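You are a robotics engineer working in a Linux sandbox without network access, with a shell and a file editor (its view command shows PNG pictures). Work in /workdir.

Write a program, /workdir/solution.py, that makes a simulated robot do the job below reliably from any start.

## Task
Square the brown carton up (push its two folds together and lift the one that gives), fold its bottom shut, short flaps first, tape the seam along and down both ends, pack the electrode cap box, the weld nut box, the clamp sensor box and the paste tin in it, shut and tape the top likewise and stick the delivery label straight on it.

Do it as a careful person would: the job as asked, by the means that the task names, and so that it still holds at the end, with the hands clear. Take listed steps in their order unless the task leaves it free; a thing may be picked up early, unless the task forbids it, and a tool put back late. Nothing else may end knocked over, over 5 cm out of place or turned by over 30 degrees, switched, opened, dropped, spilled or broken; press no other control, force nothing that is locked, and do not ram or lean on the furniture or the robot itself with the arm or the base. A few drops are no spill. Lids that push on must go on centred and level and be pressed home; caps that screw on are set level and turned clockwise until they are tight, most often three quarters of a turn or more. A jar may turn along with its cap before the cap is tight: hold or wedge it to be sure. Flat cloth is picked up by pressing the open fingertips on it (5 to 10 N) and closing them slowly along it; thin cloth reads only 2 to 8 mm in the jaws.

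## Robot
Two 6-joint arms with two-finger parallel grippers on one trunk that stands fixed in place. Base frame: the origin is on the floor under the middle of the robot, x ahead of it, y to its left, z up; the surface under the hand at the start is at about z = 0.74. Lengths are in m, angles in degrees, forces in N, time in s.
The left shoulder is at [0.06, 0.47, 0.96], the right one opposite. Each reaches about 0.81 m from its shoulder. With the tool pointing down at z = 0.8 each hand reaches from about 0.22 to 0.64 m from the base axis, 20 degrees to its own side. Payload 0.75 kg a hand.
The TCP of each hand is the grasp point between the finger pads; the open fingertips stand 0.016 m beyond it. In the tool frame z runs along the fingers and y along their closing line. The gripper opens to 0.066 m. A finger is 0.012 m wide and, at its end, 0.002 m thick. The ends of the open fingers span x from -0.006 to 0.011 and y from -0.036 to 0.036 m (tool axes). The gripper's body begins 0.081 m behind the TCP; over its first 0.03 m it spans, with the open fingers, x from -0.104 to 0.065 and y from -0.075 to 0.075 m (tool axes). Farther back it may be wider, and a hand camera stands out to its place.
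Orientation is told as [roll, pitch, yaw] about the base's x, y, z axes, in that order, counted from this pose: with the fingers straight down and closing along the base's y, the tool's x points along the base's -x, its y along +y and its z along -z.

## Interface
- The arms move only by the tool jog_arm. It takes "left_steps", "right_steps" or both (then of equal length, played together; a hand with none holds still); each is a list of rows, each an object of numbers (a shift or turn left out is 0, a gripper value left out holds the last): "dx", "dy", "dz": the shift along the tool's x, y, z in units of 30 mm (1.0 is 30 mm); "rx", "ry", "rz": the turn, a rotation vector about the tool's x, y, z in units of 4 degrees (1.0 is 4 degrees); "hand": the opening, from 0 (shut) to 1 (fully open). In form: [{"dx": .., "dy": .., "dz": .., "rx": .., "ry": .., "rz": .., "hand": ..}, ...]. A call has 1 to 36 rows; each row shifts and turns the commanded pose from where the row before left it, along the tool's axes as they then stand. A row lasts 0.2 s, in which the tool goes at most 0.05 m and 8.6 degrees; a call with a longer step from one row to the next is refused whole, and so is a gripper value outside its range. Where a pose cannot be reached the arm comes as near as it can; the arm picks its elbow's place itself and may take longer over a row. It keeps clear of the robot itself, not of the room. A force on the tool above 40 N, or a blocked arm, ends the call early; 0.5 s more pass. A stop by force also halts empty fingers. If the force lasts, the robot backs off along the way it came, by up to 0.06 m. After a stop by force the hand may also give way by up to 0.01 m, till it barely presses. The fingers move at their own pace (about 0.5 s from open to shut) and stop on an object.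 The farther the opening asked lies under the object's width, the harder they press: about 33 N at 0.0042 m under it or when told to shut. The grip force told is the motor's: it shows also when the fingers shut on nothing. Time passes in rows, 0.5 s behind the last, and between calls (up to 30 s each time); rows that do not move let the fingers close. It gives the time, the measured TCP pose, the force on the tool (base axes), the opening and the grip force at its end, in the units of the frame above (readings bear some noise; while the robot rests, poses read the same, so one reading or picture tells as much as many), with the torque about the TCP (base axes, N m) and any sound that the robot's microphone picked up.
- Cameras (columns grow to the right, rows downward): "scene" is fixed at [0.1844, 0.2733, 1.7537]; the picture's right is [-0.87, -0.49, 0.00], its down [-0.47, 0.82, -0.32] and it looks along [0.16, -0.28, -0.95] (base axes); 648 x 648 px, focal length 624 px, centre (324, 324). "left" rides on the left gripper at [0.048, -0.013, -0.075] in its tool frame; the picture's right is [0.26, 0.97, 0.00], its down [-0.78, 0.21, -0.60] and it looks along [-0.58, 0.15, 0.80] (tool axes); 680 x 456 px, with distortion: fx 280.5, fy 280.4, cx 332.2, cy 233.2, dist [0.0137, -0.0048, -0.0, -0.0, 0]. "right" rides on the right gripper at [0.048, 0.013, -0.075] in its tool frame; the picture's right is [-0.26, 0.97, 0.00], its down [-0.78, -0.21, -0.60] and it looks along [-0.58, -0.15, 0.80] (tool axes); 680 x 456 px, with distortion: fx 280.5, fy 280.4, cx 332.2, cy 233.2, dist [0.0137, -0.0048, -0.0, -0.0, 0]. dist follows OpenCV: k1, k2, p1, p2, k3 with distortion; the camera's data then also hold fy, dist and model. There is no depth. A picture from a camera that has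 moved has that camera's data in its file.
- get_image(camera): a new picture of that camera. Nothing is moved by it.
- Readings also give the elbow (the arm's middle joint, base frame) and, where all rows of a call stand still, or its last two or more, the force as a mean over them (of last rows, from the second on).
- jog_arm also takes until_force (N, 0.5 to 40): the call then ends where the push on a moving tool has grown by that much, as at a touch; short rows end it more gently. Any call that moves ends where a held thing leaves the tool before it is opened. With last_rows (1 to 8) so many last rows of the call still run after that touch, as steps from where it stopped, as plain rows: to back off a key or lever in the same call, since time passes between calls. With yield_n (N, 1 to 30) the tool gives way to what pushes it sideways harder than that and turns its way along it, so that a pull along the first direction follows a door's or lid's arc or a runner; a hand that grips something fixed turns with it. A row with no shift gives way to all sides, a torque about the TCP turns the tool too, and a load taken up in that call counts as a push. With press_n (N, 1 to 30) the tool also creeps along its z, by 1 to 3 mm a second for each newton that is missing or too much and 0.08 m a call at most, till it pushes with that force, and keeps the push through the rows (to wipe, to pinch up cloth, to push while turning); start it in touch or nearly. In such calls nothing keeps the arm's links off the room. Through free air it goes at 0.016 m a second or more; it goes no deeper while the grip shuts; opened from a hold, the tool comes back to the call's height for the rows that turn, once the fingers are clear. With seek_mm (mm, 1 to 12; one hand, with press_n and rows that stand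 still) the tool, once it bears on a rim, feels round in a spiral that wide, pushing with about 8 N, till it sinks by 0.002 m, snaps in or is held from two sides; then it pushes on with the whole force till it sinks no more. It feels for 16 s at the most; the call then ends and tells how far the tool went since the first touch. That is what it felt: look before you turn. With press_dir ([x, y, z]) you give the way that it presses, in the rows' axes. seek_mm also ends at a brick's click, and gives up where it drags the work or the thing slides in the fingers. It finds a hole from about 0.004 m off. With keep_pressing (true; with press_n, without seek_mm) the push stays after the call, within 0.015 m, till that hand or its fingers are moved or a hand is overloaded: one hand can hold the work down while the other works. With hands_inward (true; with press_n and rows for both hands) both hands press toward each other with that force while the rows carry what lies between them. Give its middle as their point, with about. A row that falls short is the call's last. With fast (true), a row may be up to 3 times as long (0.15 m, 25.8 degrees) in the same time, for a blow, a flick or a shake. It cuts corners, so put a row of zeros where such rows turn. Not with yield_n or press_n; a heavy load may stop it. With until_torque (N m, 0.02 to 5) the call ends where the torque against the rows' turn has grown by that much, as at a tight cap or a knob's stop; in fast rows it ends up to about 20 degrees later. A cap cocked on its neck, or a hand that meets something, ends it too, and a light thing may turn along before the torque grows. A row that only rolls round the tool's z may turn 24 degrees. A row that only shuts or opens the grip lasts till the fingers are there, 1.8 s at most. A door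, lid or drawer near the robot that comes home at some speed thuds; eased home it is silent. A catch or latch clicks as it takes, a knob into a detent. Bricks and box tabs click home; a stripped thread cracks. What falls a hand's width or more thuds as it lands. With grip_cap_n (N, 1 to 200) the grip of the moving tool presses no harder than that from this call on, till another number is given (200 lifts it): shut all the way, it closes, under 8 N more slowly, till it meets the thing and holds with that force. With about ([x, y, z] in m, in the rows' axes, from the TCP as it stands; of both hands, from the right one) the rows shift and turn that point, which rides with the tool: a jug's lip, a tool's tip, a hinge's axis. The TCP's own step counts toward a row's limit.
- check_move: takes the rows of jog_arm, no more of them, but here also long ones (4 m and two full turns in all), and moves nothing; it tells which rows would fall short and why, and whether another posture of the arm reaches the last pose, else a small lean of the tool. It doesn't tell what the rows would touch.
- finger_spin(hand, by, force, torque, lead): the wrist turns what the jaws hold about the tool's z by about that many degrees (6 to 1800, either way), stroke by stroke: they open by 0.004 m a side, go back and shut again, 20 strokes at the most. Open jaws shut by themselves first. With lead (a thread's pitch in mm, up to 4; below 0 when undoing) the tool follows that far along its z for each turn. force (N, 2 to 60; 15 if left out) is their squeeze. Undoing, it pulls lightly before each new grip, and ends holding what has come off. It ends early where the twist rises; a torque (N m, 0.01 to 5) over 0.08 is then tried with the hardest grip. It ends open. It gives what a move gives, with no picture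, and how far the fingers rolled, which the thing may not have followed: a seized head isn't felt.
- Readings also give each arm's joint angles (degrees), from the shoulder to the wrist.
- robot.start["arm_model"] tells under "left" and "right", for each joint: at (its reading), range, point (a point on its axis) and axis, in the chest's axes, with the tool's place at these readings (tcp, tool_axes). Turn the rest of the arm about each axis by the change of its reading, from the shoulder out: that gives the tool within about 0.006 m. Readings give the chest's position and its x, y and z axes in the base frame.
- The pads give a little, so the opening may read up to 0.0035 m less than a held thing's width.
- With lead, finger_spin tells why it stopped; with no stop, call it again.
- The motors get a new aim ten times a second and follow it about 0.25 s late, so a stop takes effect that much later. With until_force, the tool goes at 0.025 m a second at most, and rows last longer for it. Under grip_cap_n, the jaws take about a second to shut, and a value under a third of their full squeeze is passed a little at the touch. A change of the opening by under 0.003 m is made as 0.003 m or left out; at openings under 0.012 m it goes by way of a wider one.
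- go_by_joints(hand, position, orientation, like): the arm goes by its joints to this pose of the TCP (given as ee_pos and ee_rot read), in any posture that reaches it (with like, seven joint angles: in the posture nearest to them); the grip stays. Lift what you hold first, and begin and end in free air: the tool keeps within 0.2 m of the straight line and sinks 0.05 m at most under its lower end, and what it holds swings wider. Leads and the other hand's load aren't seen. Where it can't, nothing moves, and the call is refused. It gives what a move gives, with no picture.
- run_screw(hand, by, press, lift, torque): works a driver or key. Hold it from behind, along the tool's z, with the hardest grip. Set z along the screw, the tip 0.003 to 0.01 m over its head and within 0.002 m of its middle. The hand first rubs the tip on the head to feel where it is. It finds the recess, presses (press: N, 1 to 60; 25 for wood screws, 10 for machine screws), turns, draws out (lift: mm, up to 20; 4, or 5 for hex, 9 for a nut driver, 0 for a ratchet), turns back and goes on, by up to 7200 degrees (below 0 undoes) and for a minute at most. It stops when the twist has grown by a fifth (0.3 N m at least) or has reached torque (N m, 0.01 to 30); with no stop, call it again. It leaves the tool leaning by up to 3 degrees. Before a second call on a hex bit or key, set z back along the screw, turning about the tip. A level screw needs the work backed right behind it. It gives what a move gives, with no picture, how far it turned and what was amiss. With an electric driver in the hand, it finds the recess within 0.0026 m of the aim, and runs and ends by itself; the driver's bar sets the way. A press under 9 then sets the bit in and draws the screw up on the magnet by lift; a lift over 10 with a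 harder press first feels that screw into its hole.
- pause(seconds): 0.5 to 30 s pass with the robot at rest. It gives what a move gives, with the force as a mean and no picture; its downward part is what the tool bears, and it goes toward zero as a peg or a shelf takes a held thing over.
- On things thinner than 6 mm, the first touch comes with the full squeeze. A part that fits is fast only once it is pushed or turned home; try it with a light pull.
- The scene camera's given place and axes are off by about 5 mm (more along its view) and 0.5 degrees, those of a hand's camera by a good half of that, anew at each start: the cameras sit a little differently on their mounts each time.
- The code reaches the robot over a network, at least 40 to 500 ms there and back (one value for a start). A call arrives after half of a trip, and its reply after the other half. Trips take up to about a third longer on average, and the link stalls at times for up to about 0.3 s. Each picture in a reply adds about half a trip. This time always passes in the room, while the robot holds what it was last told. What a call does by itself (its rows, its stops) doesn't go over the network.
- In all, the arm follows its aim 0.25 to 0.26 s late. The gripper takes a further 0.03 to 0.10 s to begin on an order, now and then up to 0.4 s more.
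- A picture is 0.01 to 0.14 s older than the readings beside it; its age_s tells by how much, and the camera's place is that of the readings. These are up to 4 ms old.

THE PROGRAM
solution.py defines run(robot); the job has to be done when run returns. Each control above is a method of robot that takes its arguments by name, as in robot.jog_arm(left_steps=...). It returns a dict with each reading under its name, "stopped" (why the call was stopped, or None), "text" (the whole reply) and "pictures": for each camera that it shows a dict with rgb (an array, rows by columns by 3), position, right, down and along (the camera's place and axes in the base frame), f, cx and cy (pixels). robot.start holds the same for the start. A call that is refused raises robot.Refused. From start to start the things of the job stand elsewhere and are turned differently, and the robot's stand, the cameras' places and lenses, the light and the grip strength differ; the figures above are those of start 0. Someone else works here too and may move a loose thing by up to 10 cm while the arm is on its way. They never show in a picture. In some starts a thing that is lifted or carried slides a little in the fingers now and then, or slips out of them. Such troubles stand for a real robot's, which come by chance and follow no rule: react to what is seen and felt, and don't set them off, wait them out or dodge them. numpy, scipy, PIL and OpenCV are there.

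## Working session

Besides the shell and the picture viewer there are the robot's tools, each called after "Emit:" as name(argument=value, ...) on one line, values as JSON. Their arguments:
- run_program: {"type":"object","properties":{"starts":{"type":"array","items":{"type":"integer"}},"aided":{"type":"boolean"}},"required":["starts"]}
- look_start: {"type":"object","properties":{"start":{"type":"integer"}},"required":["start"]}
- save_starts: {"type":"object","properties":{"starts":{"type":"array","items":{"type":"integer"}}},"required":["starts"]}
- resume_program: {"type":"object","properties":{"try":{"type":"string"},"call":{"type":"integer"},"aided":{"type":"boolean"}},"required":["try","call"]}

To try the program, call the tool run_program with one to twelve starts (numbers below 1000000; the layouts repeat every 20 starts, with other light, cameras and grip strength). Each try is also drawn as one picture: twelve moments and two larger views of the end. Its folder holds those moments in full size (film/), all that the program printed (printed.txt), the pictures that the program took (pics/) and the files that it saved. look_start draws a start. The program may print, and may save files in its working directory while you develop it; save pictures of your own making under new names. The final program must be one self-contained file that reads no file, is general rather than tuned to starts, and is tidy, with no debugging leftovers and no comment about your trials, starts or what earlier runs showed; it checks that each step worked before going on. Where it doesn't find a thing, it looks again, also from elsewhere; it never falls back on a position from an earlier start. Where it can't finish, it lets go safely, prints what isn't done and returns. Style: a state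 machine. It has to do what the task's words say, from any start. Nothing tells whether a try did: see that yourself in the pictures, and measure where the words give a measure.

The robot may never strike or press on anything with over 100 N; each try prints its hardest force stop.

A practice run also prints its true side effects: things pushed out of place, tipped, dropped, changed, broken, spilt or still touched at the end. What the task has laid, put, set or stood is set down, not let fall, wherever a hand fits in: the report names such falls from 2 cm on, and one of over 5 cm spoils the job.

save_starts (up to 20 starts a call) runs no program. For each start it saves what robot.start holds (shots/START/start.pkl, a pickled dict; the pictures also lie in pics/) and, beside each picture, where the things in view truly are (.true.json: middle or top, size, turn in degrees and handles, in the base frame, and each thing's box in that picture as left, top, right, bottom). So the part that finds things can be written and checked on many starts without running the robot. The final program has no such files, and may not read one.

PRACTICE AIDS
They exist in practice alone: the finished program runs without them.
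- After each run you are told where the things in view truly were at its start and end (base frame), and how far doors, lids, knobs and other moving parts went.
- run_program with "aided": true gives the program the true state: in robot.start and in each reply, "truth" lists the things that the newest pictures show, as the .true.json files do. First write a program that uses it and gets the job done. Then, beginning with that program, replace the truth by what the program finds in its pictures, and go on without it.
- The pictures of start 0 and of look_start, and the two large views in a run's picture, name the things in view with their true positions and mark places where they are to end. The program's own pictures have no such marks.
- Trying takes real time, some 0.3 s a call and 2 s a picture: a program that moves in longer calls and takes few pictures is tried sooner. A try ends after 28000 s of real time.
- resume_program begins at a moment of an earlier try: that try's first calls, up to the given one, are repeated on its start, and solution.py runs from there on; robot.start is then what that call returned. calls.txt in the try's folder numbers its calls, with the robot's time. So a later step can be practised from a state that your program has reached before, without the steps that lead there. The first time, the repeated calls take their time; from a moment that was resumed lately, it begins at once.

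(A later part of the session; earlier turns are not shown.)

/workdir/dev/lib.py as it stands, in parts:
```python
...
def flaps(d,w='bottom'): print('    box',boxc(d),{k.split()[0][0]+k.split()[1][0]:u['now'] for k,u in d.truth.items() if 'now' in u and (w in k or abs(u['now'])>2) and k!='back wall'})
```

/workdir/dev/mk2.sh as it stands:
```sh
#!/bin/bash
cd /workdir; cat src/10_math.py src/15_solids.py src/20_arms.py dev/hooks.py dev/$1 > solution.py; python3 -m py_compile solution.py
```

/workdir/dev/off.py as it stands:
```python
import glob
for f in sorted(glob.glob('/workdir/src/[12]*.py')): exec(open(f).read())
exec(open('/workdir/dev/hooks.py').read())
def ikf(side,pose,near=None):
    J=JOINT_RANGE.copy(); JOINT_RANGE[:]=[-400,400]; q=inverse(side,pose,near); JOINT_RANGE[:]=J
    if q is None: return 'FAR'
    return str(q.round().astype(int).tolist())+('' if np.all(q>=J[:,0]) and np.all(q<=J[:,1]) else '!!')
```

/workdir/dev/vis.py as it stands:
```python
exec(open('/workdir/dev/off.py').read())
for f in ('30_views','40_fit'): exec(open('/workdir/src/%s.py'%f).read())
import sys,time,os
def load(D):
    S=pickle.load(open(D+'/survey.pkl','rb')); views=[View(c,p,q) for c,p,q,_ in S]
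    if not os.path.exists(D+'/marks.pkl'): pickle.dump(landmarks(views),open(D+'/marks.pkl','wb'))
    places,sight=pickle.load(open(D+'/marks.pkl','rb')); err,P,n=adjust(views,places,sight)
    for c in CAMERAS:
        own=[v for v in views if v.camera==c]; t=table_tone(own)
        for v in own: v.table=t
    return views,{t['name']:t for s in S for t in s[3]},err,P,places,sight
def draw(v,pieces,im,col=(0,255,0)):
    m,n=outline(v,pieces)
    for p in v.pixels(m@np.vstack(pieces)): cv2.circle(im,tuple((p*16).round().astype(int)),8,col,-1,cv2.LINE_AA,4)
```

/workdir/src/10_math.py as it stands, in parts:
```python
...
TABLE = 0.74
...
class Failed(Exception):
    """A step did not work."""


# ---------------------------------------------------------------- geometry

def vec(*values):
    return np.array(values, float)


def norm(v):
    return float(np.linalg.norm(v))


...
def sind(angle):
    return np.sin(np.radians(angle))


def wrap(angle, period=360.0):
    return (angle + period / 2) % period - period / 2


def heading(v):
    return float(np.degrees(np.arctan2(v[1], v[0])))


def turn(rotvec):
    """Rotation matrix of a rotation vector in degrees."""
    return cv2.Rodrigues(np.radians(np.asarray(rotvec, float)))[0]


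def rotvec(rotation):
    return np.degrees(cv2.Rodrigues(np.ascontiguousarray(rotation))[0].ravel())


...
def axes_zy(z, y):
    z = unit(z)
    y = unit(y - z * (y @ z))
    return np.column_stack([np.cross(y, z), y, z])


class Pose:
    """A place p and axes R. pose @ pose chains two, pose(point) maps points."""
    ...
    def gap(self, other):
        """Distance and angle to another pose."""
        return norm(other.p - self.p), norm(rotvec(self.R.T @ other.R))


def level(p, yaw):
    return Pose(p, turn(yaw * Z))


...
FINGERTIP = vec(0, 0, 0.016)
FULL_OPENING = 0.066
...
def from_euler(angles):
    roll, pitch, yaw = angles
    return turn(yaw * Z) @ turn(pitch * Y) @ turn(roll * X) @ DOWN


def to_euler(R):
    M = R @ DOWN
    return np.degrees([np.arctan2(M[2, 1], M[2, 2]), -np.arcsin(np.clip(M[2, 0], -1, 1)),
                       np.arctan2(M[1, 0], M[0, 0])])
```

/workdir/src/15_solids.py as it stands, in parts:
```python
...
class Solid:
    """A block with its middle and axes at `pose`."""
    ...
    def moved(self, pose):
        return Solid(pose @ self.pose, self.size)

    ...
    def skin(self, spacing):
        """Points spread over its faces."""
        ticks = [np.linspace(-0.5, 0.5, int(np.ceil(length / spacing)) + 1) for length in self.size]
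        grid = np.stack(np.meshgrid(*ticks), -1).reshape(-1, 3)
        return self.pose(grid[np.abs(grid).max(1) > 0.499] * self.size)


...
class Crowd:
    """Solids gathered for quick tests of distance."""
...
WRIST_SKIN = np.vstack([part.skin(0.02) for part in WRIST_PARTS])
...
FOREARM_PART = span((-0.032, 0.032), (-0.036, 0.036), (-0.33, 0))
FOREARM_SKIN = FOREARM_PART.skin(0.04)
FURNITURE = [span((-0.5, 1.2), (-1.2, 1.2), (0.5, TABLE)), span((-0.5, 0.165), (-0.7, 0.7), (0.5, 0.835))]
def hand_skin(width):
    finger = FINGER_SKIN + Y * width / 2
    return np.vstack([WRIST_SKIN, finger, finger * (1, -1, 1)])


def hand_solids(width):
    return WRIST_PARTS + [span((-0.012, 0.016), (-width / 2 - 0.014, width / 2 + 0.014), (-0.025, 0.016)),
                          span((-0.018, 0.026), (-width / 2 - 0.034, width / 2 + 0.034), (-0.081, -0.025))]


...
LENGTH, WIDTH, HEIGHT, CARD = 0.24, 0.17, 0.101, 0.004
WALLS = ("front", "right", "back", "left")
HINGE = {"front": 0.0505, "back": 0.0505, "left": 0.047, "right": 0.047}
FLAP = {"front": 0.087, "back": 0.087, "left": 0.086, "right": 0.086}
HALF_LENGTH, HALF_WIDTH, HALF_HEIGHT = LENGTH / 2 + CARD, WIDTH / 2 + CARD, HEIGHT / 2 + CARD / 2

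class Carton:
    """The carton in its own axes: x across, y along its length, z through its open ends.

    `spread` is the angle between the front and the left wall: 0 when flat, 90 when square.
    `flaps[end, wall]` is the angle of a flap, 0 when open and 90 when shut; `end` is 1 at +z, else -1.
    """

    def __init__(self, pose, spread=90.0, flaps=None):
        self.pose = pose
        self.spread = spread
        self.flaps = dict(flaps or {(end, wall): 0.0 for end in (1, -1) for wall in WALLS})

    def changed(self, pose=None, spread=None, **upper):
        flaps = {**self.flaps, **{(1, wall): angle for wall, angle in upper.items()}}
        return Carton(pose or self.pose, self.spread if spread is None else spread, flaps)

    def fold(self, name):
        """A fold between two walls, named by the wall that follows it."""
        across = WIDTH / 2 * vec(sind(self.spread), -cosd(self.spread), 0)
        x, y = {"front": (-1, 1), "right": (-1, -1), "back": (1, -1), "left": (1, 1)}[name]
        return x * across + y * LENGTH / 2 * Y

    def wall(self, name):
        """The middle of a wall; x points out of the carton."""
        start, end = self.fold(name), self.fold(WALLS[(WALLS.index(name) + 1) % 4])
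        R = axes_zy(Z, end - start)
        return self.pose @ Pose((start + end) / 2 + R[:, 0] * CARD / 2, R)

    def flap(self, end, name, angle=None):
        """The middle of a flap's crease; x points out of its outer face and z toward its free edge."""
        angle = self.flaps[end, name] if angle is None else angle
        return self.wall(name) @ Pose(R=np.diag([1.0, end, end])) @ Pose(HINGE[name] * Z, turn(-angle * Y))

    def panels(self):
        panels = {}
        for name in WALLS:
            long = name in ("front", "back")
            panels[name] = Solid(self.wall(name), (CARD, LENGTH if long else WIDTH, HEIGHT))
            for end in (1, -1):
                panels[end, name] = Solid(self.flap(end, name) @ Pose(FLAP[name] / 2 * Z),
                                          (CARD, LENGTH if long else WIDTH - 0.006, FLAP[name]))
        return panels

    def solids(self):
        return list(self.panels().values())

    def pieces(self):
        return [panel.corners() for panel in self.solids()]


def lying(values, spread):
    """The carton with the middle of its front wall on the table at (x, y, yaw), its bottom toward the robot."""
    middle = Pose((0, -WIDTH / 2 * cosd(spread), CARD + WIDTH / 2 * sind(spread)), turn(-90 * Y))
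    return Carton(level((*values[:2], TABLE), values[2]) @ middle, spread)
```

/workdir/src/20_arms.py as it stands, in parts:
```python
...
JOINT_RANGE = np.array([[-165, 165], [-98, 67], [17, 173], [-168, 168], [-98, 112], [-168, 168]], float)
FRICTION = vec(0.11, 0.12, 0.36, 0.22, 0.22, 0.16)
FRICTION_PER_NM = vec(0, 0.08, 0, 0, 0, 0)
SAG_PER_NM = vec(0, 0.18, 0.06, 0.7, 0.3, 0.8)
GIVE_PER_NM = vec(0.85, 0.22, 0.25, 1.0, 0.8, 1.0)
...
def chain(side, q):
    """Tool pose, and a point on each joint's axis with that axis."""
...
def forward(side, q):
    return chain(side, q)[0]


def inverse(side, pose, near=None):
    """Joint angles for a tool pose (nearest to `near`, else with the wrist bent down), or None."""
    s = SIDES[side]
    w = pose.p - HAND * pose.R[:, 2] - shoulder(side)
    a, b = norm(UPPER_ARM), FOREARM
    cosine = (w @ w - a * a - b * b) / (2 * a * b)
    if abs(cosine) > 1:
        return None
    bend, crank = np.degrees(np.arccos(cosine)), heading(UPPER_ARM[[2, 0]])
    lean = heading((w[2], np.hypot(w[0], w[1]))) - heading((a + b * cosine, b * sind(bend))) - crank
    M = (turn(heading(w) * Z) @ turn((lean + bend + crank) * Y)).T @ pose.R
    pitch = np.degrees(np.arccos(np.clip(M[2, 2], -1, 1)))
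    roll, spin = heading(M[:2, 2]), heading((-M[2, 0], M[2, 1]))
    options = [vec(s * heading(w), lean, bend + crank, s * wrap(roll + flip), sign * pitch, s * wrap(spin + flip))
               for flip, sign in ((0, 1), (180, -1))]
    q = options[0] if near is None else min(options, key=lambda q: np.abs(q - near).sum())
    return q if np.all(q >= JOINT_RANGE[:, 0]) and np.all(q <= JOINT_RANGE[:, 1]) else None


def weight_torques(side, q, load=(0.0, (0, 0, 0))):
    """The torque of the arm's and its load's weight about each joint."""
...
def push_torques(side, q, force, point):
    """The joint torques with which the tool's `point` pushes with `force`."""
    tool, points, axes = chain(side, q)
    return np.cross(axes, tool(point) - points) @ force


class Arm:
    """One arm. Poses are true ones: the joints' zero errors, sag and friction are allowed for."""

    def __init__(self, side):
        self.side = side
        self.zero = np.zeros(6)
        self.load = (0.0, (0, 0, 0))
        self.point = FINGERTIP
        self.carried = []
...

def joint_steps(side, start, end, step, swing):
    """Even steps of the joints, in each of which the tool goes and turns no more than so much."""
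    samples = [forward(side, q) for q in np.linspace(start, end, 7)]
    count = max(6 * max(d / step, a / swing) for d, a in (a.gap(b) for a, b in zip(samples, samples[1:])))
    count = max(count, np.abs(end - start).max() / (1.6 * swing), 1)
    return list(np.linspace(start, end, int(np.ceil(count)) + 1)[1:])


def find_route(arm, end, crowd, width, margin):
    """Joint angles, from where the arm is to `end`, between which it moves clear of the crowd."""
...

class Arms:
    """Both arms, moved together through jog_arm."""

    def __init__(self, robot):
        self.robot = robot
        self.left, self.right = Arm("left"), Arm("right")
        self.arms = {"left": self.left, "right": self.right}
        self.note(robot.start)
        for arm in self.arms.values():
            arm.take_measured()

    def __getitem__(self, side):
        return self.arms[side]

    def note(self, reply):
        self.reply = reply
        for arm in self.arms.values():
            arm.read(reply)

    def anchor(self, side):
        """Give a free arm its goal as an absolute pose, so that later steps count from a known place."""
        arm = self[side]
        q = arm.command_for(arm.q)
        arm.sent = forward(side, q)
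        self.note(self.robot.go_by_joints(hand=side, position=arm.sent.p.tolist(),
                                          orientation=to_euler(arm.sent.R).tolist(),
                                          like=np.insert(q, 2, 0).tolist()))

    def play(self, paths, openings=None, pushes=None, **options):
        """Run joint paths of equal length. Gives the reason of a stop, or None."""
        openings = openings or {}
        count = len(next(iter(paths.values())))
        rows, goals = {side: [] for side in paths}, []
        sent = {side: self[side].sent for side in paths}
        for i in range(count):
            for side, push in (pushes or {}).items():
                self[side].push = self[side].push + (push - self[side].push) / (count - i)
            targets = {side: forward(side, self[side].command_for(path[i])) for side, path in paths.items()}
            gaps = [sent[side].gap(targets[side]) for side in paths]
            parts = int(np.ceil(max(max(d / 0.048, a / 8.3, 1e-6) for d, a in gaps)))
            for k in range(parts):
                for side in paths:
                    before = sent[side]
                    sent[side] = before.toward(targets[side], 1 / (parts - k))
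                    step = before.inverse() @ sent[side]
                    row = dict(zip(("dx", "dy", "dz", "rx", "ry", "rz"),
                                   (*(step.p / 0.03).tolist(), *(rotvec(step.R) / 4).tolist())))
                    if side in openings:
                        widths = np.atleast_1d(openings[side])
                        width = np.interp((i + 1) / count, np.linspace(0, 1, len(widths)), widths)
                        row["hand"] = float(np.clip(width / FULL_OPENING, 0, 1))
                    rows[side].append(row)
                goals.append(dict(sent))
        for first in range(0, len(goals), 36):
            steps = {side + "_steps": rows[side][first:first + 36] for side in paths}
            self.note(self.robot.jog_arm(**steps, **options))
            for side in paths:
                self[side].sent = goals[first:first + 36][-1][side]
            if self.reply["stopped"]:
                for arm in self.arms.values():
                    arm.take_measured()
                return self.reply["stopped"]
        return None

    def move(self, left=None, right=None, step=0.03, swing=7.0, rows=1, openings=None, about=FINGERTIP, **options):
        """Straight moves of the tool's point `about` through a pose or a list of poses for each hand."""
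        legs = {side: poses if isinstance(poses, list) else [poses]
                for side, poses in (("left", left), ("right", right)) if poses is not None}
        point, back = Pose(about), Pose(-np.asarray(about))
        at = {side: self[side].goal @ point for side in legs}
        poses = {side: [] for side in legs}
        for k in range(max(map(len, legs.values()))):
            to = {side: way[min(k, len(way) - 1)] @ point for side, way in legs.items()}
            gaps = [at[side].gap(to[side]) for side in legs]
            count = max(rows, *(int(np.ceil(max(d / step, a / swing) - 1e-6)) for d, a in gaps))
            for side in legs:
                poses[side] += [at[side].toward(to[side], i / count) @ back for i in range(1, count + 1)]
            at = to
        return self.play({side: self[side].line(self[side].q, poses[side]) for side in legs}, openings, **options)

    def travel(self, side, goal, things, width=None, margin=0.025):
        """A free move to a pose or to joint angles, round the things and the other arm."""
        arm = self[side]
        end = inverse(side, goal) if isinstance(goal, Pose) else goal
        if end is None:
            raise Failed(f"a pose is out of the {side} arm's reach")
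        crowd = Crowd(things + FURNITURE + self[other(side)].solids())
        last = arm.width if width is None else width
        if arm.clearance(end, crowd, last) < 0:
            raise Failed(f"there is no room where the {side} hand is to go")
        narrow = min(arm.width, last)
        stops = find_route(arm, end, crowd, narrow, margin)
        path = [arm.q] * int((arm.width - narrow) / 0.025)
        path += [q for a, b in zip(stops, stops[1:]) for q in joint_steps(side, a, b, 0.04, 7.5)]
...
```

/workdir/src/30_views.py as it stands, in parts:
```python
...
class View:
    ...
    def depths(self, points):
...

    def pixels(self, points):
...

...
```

View /workdir/v/a.png

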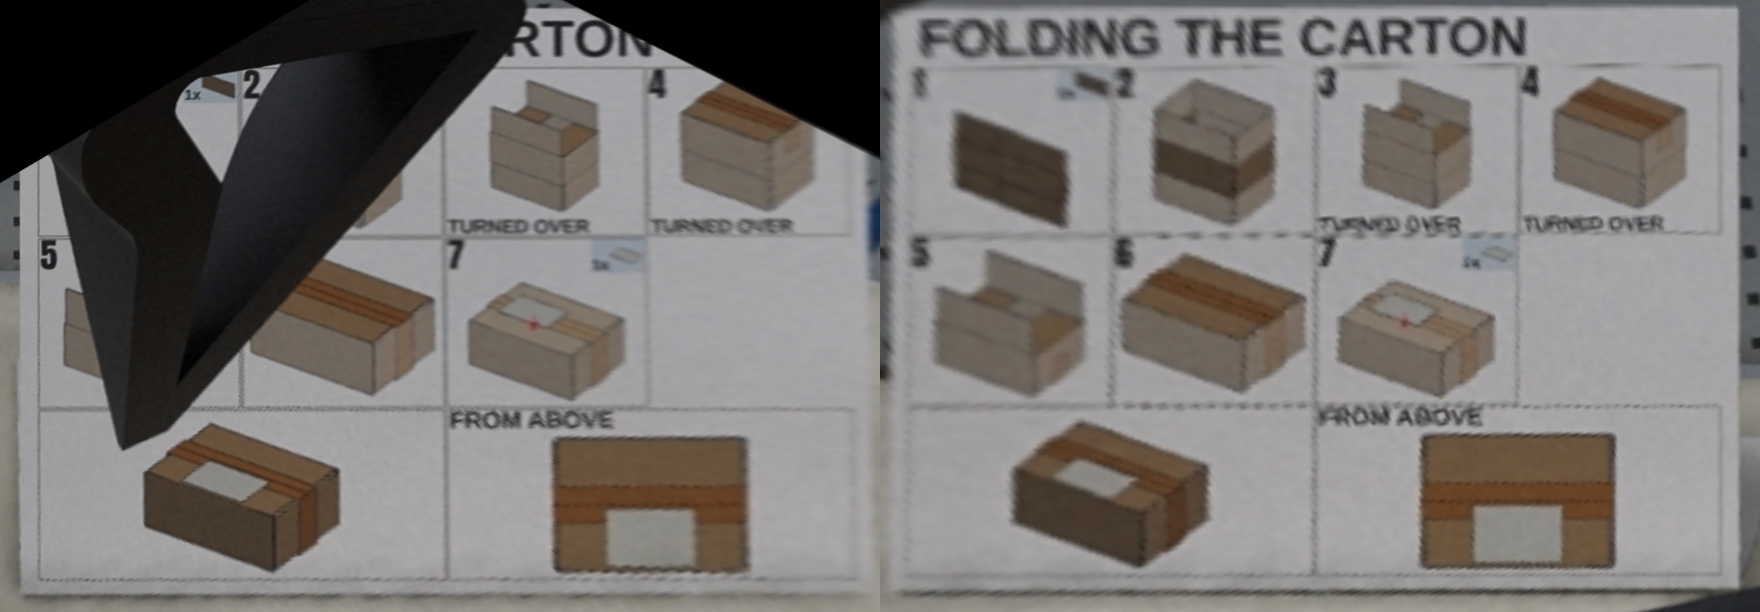

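```bash
cd /workdir; mkdir -p old; cp -r src old/src_058; python3 - <<'E'
import re
s=open('src/20_arms.py').read()
head=s[:s.index('class Arm:')]
new='''def comfort(q):
    """At least 1 where the joints are well inside their ranges and the arm is not stretched out."""
    return min((q - JOINT_RANGE[:, 0]).min(), (JOINT_RANGE[:, 1] - q).min(), q[2] - 42, abs(q[4]) - 5) / 15


class Key:
    """A moment on a hand's way: the tool's pose, its opening (None holds it) and the force that it pushes with.

    `pace` is how far the tool may go in one row on its way there.
    """

    def __init__(self, pose, opening=None, push=(0, 0, 0), pace=0.015):
        self.pose, self.opening, self.push, self.pace = pose, opening, np.array(push, float), pace

    def rows_to(self, key, point):
        distance, angle = (self.pose @ Pose(point)).gap(key.pose @ Pose(point))
        shutting = 0 if None in (self.opening, key.opening) else abs(key.opening - self.opening)
        return int(np.ceil(max(distance / key.pace, angle / 5, norm(key.push - self.push) / 4, shutting / 0.012, 1) - 1e-6))

    def toward(self, key, part, point):
        pose = (self.pose @ Pose(point)).toward(key.pose @ Pose(point), part) @ Pose(-point)
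        opening = key.opening if None in (self.opening, key.opening) else self.opening + part * (key.opening - self.opening)
        return Key(pose, opening, self.push + part * (key.push - self.push))


class Arm:
    """One arm. Its poses are true ones: the joints' zero errors, sag and friction are allowed for."""

    def __init__(self, side):
        self.side = side
        self.zero, self.shift = np.zeros(6), np.zeros(3)
        self.carry()

    def carry(self, solids=(), mass=0.0, centre=(0, 0, 0), point=FINGERTIP):
        """Note what the hand holds (in the tool's axes), and the point with which it works."""
        self.carried, self.load, self.point = list(solids), (mass, centre), point
        self.carried_skin = np.vstack([np.zeros((0, 3))] + [solid.skin(0.02) for solid in solids])

    def read(self, reply):
        self.angles = np.delete(np.array(reply[self.side + "_joint angles"], float), 2)
        self.reading = Pose(reply[self.side + "_ee_pos"], from_euler(reply[self.side + "_ee_rot"]))
        self.width = float(reply[self.side + "_width"])

    def at(self, q):
        return forward(self.side, q) + self.shift

    def reach(self, pose, near=None):
        return inverse(self.side, pose + -self.shift, near)

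    @property
    def pose(self):
        return self.at(self.angles + self.zero)

    @property
    def goal(self):
        return self.at(self.q)

    def take_measured(self):
        """The robot has set its command to where the arm is."""
        self.sent, self.opening = self.reading, None
        self.lead, self.push = np.zeros(6), np.zeros(3)
        self.q = self.angles + self.zero

    def command_for(self, q):
        """Step the goal to q; gives the joint angles to ask for so that the arm gets there."""
        self.lead = np.clip(self.lead + (q - self.q) / 0.2, -1, 1)
        self.q = q
        torques = weight_torques(self.side, q, self.load)
        friction = FRICTION + FRICTION_PER_NM * np.abs(torques)
        give = GIVE_PER_NM * push_torques(self.side, q, self.push, self.point)
        return q - self.zero - SAG_PER_NM * torques + self.lead * friction + give

    def frames(self, q):
        tool, points, axes = chain(self.side, q)
        return tool + self.shift, Pose(points[3] + self.shift, axes_zy(points[3] - points[2], axes[4]))

    def solids(self, q=None, width=None):
        tool, forearm = self.frames(self.q if q is None else q)
        parts = hand_solids(self.width if width is None else width) + self.carried
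        return [part.moved(tool) for part in parts] + [FOREARM_PART.moved(forearm)]

    def clearance(self, q, crowd, width):
        """How far the arm is from the crowd; without a width, the fingers and what they hold do not count."""
        tool, forearm = self.frames(q)
        hand = WRIST_SKIN if width is None else np.vstack([hand_skin(width), self.carried_skin])
        return min(crowd.distance(tool(hand)), crowd.distance(forearm(FOREARM_SKIN)))

    def line(self, start, poses):
        """Joint angles for a row of poses, or None where the arm cannot follow them."""
        path = [start]
        for pose in poses:
            path.append(self.reach(pose, path[-1]))
            if path[-1] is None or np.abs(path[-1] - path[-2]).max() > 100:
                return None
        return path[1:]

    def rehearse(self, keys, clear, touched, bar=-np.inf, start=None):
        """How well the arm would get through the keys (1 at best, below 0 if not at all), and its path.

        It is to keep off the crowd `clear`; only its fingers may touch the crowd `touched`.
        Ways that do no better than `bar` are not followed up.
        """
        best = (-np.inf, None)
        for near in [vec(0, 0, 90, 0, pitch, 0) for pitch in (400, -400)] if start is None else [start]:
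            first = self.reach(keys[0].pose, near if start is not None else None) if near[4] > 0 or start is not None else None
            path = first is not None and self.line(first, [key.pose for key in keys])
            if path:
                merit, width = min(1, *map(comfort, path)), self.width
                for q, key in zip(path, keys):
                    width = width if key.opening is None else key.opening
                    if merit > bar:
                        merit = min(merit, self.clearance(q, clear, width) / 0.02, self.clearance(q, touched, None) / 0.015)
                best = max(best, (merit, path), key=lambda found: found[0])
        return best


def other(side):
    return "left" if side == "right" else "right"
'''
mid=s[s.index('def joint_steps'):s.index('class Arms:')]
open('/tmp/parts.py','w').write(repr((head,mid)))
E
python3 - <<'E'
head,mid=eval(open('/tmp/parts.py').read())
head=head.replace('''def inverse(side, pose, near=None):
    """Joint angles for a tool pose (nearest to `near`, else with the wrist bent down), or None."""''','''def postures(side, pose):
    """The joint angles that give a tool pose, whatever their ranges: with the wrist bent down, and bent up."""''').replace('''    if abs(cosine) > 1:
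        return None
''','''    if abs(cosine) > 1:
        return []
''').replace('''    options = [vec(s * heading(w), lean, bend + crank, s * wrap(roll + flip), sign * pitch, s * wrap(spin + flip))
               for flip, sign in ((0, 1), (180, -1))]
    q = options[0] if near is None else min(options, key=lambda q: np.abs(q - near).sum())
    return q if np.all(q >= JOINT_RANGE[:, 0]) and np.all(q <= JOINT_RANGE[:, 1]) else None
''','''    return [vec(s * heading(w), lean, bend + crank, s * wrap(roll + flip), sign * pitch, s * wrap(spin + flip))
            for flip, sign in ((0, 1), (180, -1))]


def inverse(side, pose, near=None):
    """Joint angles for a tool pose (nearest to `near`, else with the wrist bent down), or None."""
    q = min(postures(side, pose), key=lambda q: -q[4] if near is None else np.abs(q - near).sum(), default=None)
    return q if q is not None and np.all(q >= JOINT_RANGE[:, 0]) and np.all(q <= JOINT_RANGE[:, 1]) else None
''')
arm='''def comfort(q):
    """At least 1 where the joints are well inside their ranges and the arm is not stretched out."""
    return min((q - JOINT_RANGE[:, 0]).min(), (JOINT_RANGE[:, 1] - q).min(), q[2] - 42, abs(q[4]) - 5) / 15


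class Key:
    """A moment on a hand's way: the tool's pose, its opening (None holds it) and the force that it pushes with.

    `pace` is how far the tool may go in one row on its way there.
    """

    def __init__(self, pose, opening=None, push=(0, 0, 0), pace=0.015):
        self.pose, self.opening, self.push, self.pace = pose, opening, np.array(push, float), pace

    def rows_to(self, key, point):
        distance, angle = (self.pose @ Pose(point)).gap(key.pose @ Pose(point))
        shutting = 0 if None in (self.opening, key.opening) else abs(key.opening - self.opening)
        return int(np.ceil(max(distance / key.pace, angle / 5, norm(key.push - self.push) / 4, shutting / 0.008, 1) - 1e-6))

    def toward(self, key, part, point):
        pose = (self.pose @ Pose(point)).toward(key.pose @ Pose(point), part) @ Pose(-point)
        opening = key.opening if None in (self.opening, key.opening) else self.opening + part * (key.opening - self.opening)
        return Key(pose, opening, self.push + part * (key.push - self.push))


class Arm:
    """One arm. Its poses are true ones: the joints' zero errors, sag and friction are allowed for."""

    def __init__(self, side):
        self.side = side
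        self.zero, self.shift = np.zeros(6), np.zeros(3)
        self.carry()

    def carry(self, solids=(), mass=0.0, centre=(0, 0, 0), point=FINGERTIP):
        """Note what the hand holds (in the tool's axes), and the point with which it works."""
        self.carried, self.load, self.point = list(solids), (mass, centre), point
        self.carried_skin = np.vstack([np.zeros((0, 3))] + [solid.skin(0.02) for solid in solids])

    def read(self, reply):
        self.angles = np.delete(np.array(reply[self.side + "_joint angles"], float), 2)
        self.reading = Pose(reply[self.side + "_ee_pos"], from_euler(reply[self.side + "_ee_rot"]))
        self.width = float(reply[self.side + "_width"])

    def at(self, q):
        return forward(self.side, q) + self.shift

    def reach(self, pose, near=None):
        return inverse(self.side, pose + -self.shift, near)

    @property
    def pose(self):
        return self.at(self.angles + self.zero)

    @property
    def goal(self):
        return self.at(self.q)

    def take_measured(self):
        """The robot has set its command to where the arm is."""
        self.sent, self.opening = self.reading, None
        self.lead, self.push = np.zeros(6), np.zeros(3)
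        self.q = self.angles + self.zero

    def command_for(self, q):
        """Step the goal to q; gives the joint angles to ask for so that the arm gets there."""
        self.lead = np.clip(self.lead + (q - self.q) / 0.2, -1, 1)
        self.q = q
        torques = weight_torques(self.side, q, self.load)
        friction = FRICTION + FRICTION_PER_NM * np.abs(torques)
        give = GIVE_PER_NM * push_torques(self.side, q, self.push, self.point)
        return q - self.zero - SAG_PER_NM * torques + self.lead * friction + give

    def frames(self, q):
        tool, points, axes = chain(self.side, q)
        return tool + self.shift, Pose(points[3] + self.shift, axes_zy(points[3] - points[2], axes[4]))

    def solids(self, q=None, width=None):
        tool, forearm = self.frames(self.q if q is None else q)
        parts = hand_solids(self.width if width is None else width) + self.carried
        return [part.moved(tool) for part in parts] + [FOREARM_PART.moved(forearm)]

    def clearance(self, q, crowd, width):
        """How far the arm is from the crowd; without a width, the fingers and what they hold do not count."""
        tool, forearm = self.frames(q)
        hand = WRIST_SKIN if width is None else np.vstack([hand_skin(width), self.carried_skin])
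        return min(crowd.distance(tool(hand)), crowd.distance(forearm(FOREARM_SKIN)))

    def line(self, start, keys):
        """Joint angles for a row of keys, or None where the arm cannot follow them."""
        path = [start]
        for key in keys:
            path.append(self.reach(key.pose, path[-1]))
            if path[-1] is None or np.abs(path[-1] - path[-2]).max() > 100:
                return None
        return path[1:]

    def rehearse(self, keys, clear, touched, bar=-np.inf):
        """How well the arm would get through the keys (1 at best, below 0 if not at all), and its joint path.

        It is to keep off the crowd `clear`; only its fingers may touch the crowd `touched`.
        Ways that do no better than `bar` are not followed up.
        """
        best = (-np.inf, None)
        for first in postures(self.side, keys[0].pose + -self.shift):
            path = self.line(first, keys)
            if path:
                merit, width = min(1, *map(comfort, path)) - 0.1 * (first[4] < 0), self.width
                for q, key in zip(path, keys):
                    width = width if key.opening is None else key.opening
                    if merit > max(bar, best[0]):
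                        merit = min(merit, self.clearance(q, clear, width) / 0.02, self.clearance(q, touched, None) / 0.015)
                best = max(best, (merit, path), key=lambda found: found[0])
        return best


def other(side):
    return "left" if side == "right" else "right"


'''
arms='''class Arms:
    """Both arms, moved together through jog_arm."""

    def __init__(self, robot):
        self.robot = robot
        self.left, self.right = Arm("left"), Arm("right")
        self.note(robot.start)
        self.left.take_measured()
        self.right.take_measured()

    def __getitem__(self, side):
        return getattr(self, side)

    def note(self, reply):
        self.left.read(reply)
        self.right.read(reply)

    def anchor(self, side):
        """Give a free arm its goal as an absolute pose, so that later steps count from a known place."""
        arm = self[side]
        q = arm.command_for(arm.q)
        arm.sent = forward(side, q)
        self.note(self.robot.go_by_joints(hand=side, position=arm.sent.p.tolist(),
                                          orientation=to_euler(arm.sent.R).tolist(),
                                          like=np.insert(q, 2, 0).tolist()))

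    def jog(self, **arguments):
        reply = self.robot.jog_arm(**arguments)
        self.note(reply)
        if reply["stopped"]:
            self.left.take_measured()
            self.right.take_measured()
            raise Stopped(reply["stopped"])

    def play(self, paths):
        """Run equally long paths of joint angles, each with an opening and a push."""
        rows = {side: [] for side in paths}
        for moments in zip(*paths.values()):
            targets = {}
            for side, (q, _, push) in zip(paths, moments):
                self[side].push = push
                targets[side] = forward(side, self[side].command_for(q))
            gaps = [self[side].sent.gap(targets[side]) for side in paths]
            for left in range(int(np.ceil(max(max(d / 0.048, a / 8.3, 1e-6) for d, a in gaps))), 0, -1):
                for side, (_, opening, _) in zip(paths, moments):
                    arm = self[side]
                    before, arm.sent = arm.sent, arm.sent.toward(targets[side], 1 / left)
                    step = before.inverse() @ arm.sent
                    row = dict(zip(("dx", "dy", "dz", "rx", "ry", "rz"), np.r_[step.p / 0.03, rotvec(step.R) / 4].tolist()))
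                    if opening is not None:
                        arm.opening, row["hand"] = opening, float(np.clip(opening / FULL_OPENING, 0, 1))
                    rows[side].append(row)
        for first in range(0, len(rows[next(iter(paths))]), 36):
            self.jog(**{side + "_steps": rows[side][first:first + 36] for side in paths})

    def follow(self, **tracks):
        """Move one hand or both, in step, straight from key to key."""
        between = {side: [] for side in tracks}
        at = {side: Key(self[side].goal, self[side].opening, self[side].push) for side in tracks}
        for keys in zip(*tracks.values()):
            count = max(at[side].rows_to(key, self[side].point) for side, key in zip(tracks, keys))
            for side, key in zip(tracks, keys):
                between[side] += [at[side].toward(key, i / count, self[side].point) for i in range(1, count + 1)]
                at[side] = key
        paths = {side: self[side].line(self[side].q, keys) for side, keys in between.items()}
        if None in paths.values():
            raise Failed("an arm cannot follow its path")
        self.play({side: [(q, key.opening, key.push) for q, key in zip(paths[side], between[side])] for side in tracks})

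    def travel(self, side, end, things, opening=None, margin=0.025):
        """A free move to joint angles, round the things and the other arm."""
        arm = self[side]
        crowd = Crowd(things + FURNITURE + self[other(side)].solids())
        if arm.clearance(end, crowd, arm.width if opening is None else opening) < 0:
            raise Failed(f"there is no room where the {side} hand is to go")
        narrow = arm.width if opening is None else min(arm.width, opening)
        stops = find_route(arm, end, crowd, narrow, margin)
        path = [arm.q] * int((arm.width - narrow) / 0.025)
        path += [q for a, b in zip(stops, stops[1:]) for q in joint_steps(side, a, b, 0.04, 7.5)]
        narrowing = opening if narrow == opening else None
        self.play({side: [(q, narrowing, np.zeros(3)) for q in path] + [(end, opening, np.zeros(3))] * 2 * (narrowing != opening)})

    def grip(self, side, opening, **options):
        self[side].opening = opening
        self.jog(**{side + "_steps": [{"hand": float(np.clip(opening / FULL_OPENING, 0, 1))}]}, **options)
'''
open('/workdir/src/20_arms.py','w').write(head+arm+mid+arms)
s=open('/workdir/src/10_math.py').read()
s=s.replace('''    """A step did not work."""
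''','''    """A step did not work."""


class Stopped(Failed):
    """The robot ended a move early."""
''')
open('/workdir/src/10_math.py','w').write(s)
s=open('/workdir/src/15_solids.py').read()
i=s.index('class Carton:'); j=s.index('    def fold(self, name)')
s=s[:i]+'''class Carton:
    """The carton on the table. In its own axes x runs across it, y along it and z through its two ends.

    `place` is (x, y, yaw) of its middle. Lying, its +z end faces the robot. `spread` is the angle between
    the front and the left wall: 0 when flat, 90 when square. `flaps` holds the angles of the flaps at the
    +z end, 0 when open and 90 when shut; `sealed` tells whether the other end is shut.
    """

    def __init__(self, place, lying=False, spread=90.0, sealed=False, flaps=(0, 0, 0, 0)):
        self.place, self.lying, self.spread, self.sealed = np.array(place, float), lying, spread, sealed
        self.flaps = np.array(flaps, float)
        rise = CARD + WIDTH / 2 * sind(spread) if lying else HALF_HEIGHT if sealed else HINGE["front"] + FLAP["front"]
        self.middle = level((*place[:2], TABLE + rise), place[2])
        self.pose = self.middle @ Pose(R=turn(-90 * lying * Y))

    def changed(self, **changes):
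        return Carton(**{name: changes.get(name, getattr(self, name)) for name in ("place", "lying", "spread", "sealed", "flaps")})

'''+s[j:]
s=s.replace('''        angle = self.flaps[end, name] if angle is None else angle
''','''        if angle is None:
            angle = self.flaps[WALLS.index(name)] if end > 0 else 90 * self.sealed
''')
s=s[:s.index('\n\ndef lying(')]
s=s.replace('''    def panels(self):
        panels = {}
        for name in WALLS:
            long = name in ("front", "back")
            panels[name] = Solid(self.wall(name), (CARD, LENGTH if long else WIDTH, HEIGHT))
            for end in (1, -1):
                panels[end, name] = Solid(self.flap(end, name) @ Pose(FLAP[name] / 2 * Z),
                                          (CARD, LENGTH if long else WIDTH - 0.006, FLAP[name]))
        return panels

    def solids(self):
        return list(self.panels().values())
''','''    def solids(self):
        panels = []
        for name in WALLS:
            long = name in ("front", "back")
            panels.append(Solid(self.wall(name), (CARD, LENGTH if long else WIDTH, HEIGHT)))
            panels += [Solid(self.flap(end, name) @ Pose(FLAP[name] / 2 * Z), (CARD, LENGTH if long else WIDTH - 0.006, FLAP[name]))
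                       for end in (1, -1)]
        return panels
''')
open('/workdir/src/15_solids.py','w').write(s)
E
tail -50 src/15_solids.py; cat runs/057_start7/calls.txt | tail -8 | cut -c1-200
```

```text
HALF_LENGTH, HALF_WIDTH, HALF_HEIGHT = LENGTH / 2 + CARD, WIDTH / 2 + CARD, HEIGHT / 2 + CARD / 2


class Carton:
    """The carton on the table. In its own axes x runs across it, y along it and z through its two ends.

    `place` is (x, y, yaw) of its middle. Lying, its +z end faces the robot. `spread` is the angle between
    the front and the left wall: 0 when flat, 90 when square. `flaps` holds the angles of the flaps at the
    +z end, 0 when open and 90 when shut; `sealed` tells whether the other end is shut.
    """

    def __init__(self, place, lying=False, spread=90.0, sealed=False, flaps=(0, 0, 0, 0)):
        self.place, self.lying, self.spread, self.sealed = np.array(place, float), lying, spread, sealed
        self.flaps = np.array(flaps, float)
        rise = CARD + WIDTH / 2 * sind(spread) if lying else HALF_HEIGHT if sealed else HINGE["front"] + FLAP["front"]
        self.middle = level((*place[:2], TABLE + rise), place[2])
        self.pose = self.middle @ Pose(R=turn(-90 * lying * Y))

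    def changed(self, **changes):
        return Carton(**{name: changes.get(name, getattr(self, name)) for name in ("place", "lying", "spread", "sealed", "flaps")})

    def fold(self, name):
        """A fold between two walls, named by the wall that follows it."""
        across = WIDTH / 2 * vec(sind(self.spread), -cosd(self.spread), 0)
        x, y = {"front": (-1, 1), "right": (-1, -1), "back": (1, -1), "left": (1, 1)}[name]
        return x * across + y * LENGTH / 2 * Y

    def wall(self, name):
        """The middle of a wall; x points out of the carton."""
        start, end = self.fold(name), self.fold(WALLS[(WALLS.index(name) + 1) % 4])
        R = axes_zy(Z, end - start)
        return self.pose @ Pose((start + end) / 2 + R[:, 0] * CARD / 2, R)

    def flap(self, end, name, angle=None):
        """The middle of a flap's crease; x points out of its outer face and z toward its free edge."""
        if angle is None:
            angle = self.flaps[WALLS.index(name)] if end > 0 else 90 * self.sealed
        return self.wall(name) @ Pose(R=np.diag([1.0, end, end])) @ Pose(HINGE[name] * Z, turn(-angle * Y))

    def solids(self):
        panels = []
        for name in WALLS:
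            long = name in ("front", "back")
            panels.append(Solid(self.wall(name), (CARD, LENGTH if long else WIDTH, HEIGHT)))
            panels += [Solid(self.flap(end, name) @ Pose(FLAP[name] / 2 * Z), (CARD, LENGTH if long else WIDTH - 0.006, FLAP[name]))
                       for end in (1, -1)]
        return panels

    def pieces(self):
        return [panel.corners() for panel in self.solids()]
104 172.1 s jog_arm
105 173.7 s jog_arm
106 177.2 s jog_arm
107 179.0 s jog_arm
108 181.8 s jog_arm
109 183.8 s jog_arm
110 184.1 s get_image
111 184.5 s get_image
```

```bash
cd /workdir; python3 - <<'E'
import cv2,pickle,numpy as np
exec(open('dev/vis.py').read())
out=[]
for s in (7,17):
  views,T,err,P,_,_=load('runs/058_start%d'%s)
  c=np.array(T['delivery label']['centre']); print(T['delivery label'],T['label feeder'])
  row=[]
  for i in (7,8,9,10,3):
    v=views[i]; p=v.pixels(c-Z*0.02); k=0.11*v.focal[0]/v.depths(c)
    M=np.array([[160/k,0,160-160/k*p[0]],[0,160/k,160-160/k*p[1]]]); row.append(cv2.warpAffine(v.rgb,M,(320,320),flags=cv2.INTER_CUBIC)[:,:,::-1])
  out.append(np.hstack(row))
cv2.imwrite('v/a.png',np.vstack(out))
E
```

```text
{'name': 'delivery label', 'centre': [0.5, 0.075, 0.815], 'size': [0.076, 0.114, 0.0], 'yaw': -90.0, 'tilt': 0, 'foot_top_z': [0.814, 0.816]} {'name': 'label feeder', 'centre': [0.526, 0.075, 0.777], 'size': [0.12, 0.118, 0.075], 'yaw': -90.0, 'tilt': 0, 'foot_top_z': [0.74, 0.815]}
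{'name': 'delivery label', 'centre': [0.555, 0.176, 0.815], 'size': [0.076, 0.114, 0.0], 'yaw': -110.0, 'tilt': 0, 'foot_top_z': [0.814, 0.816]} {'name': 'label feeder', 'centre': [0.579, 0.167, 0.777], 'size': [0.12, 0.118, 0.075], 'yaw': -110.0, 'tilt': 0, 'foot_top_z': [0.74, 0.815]}
```

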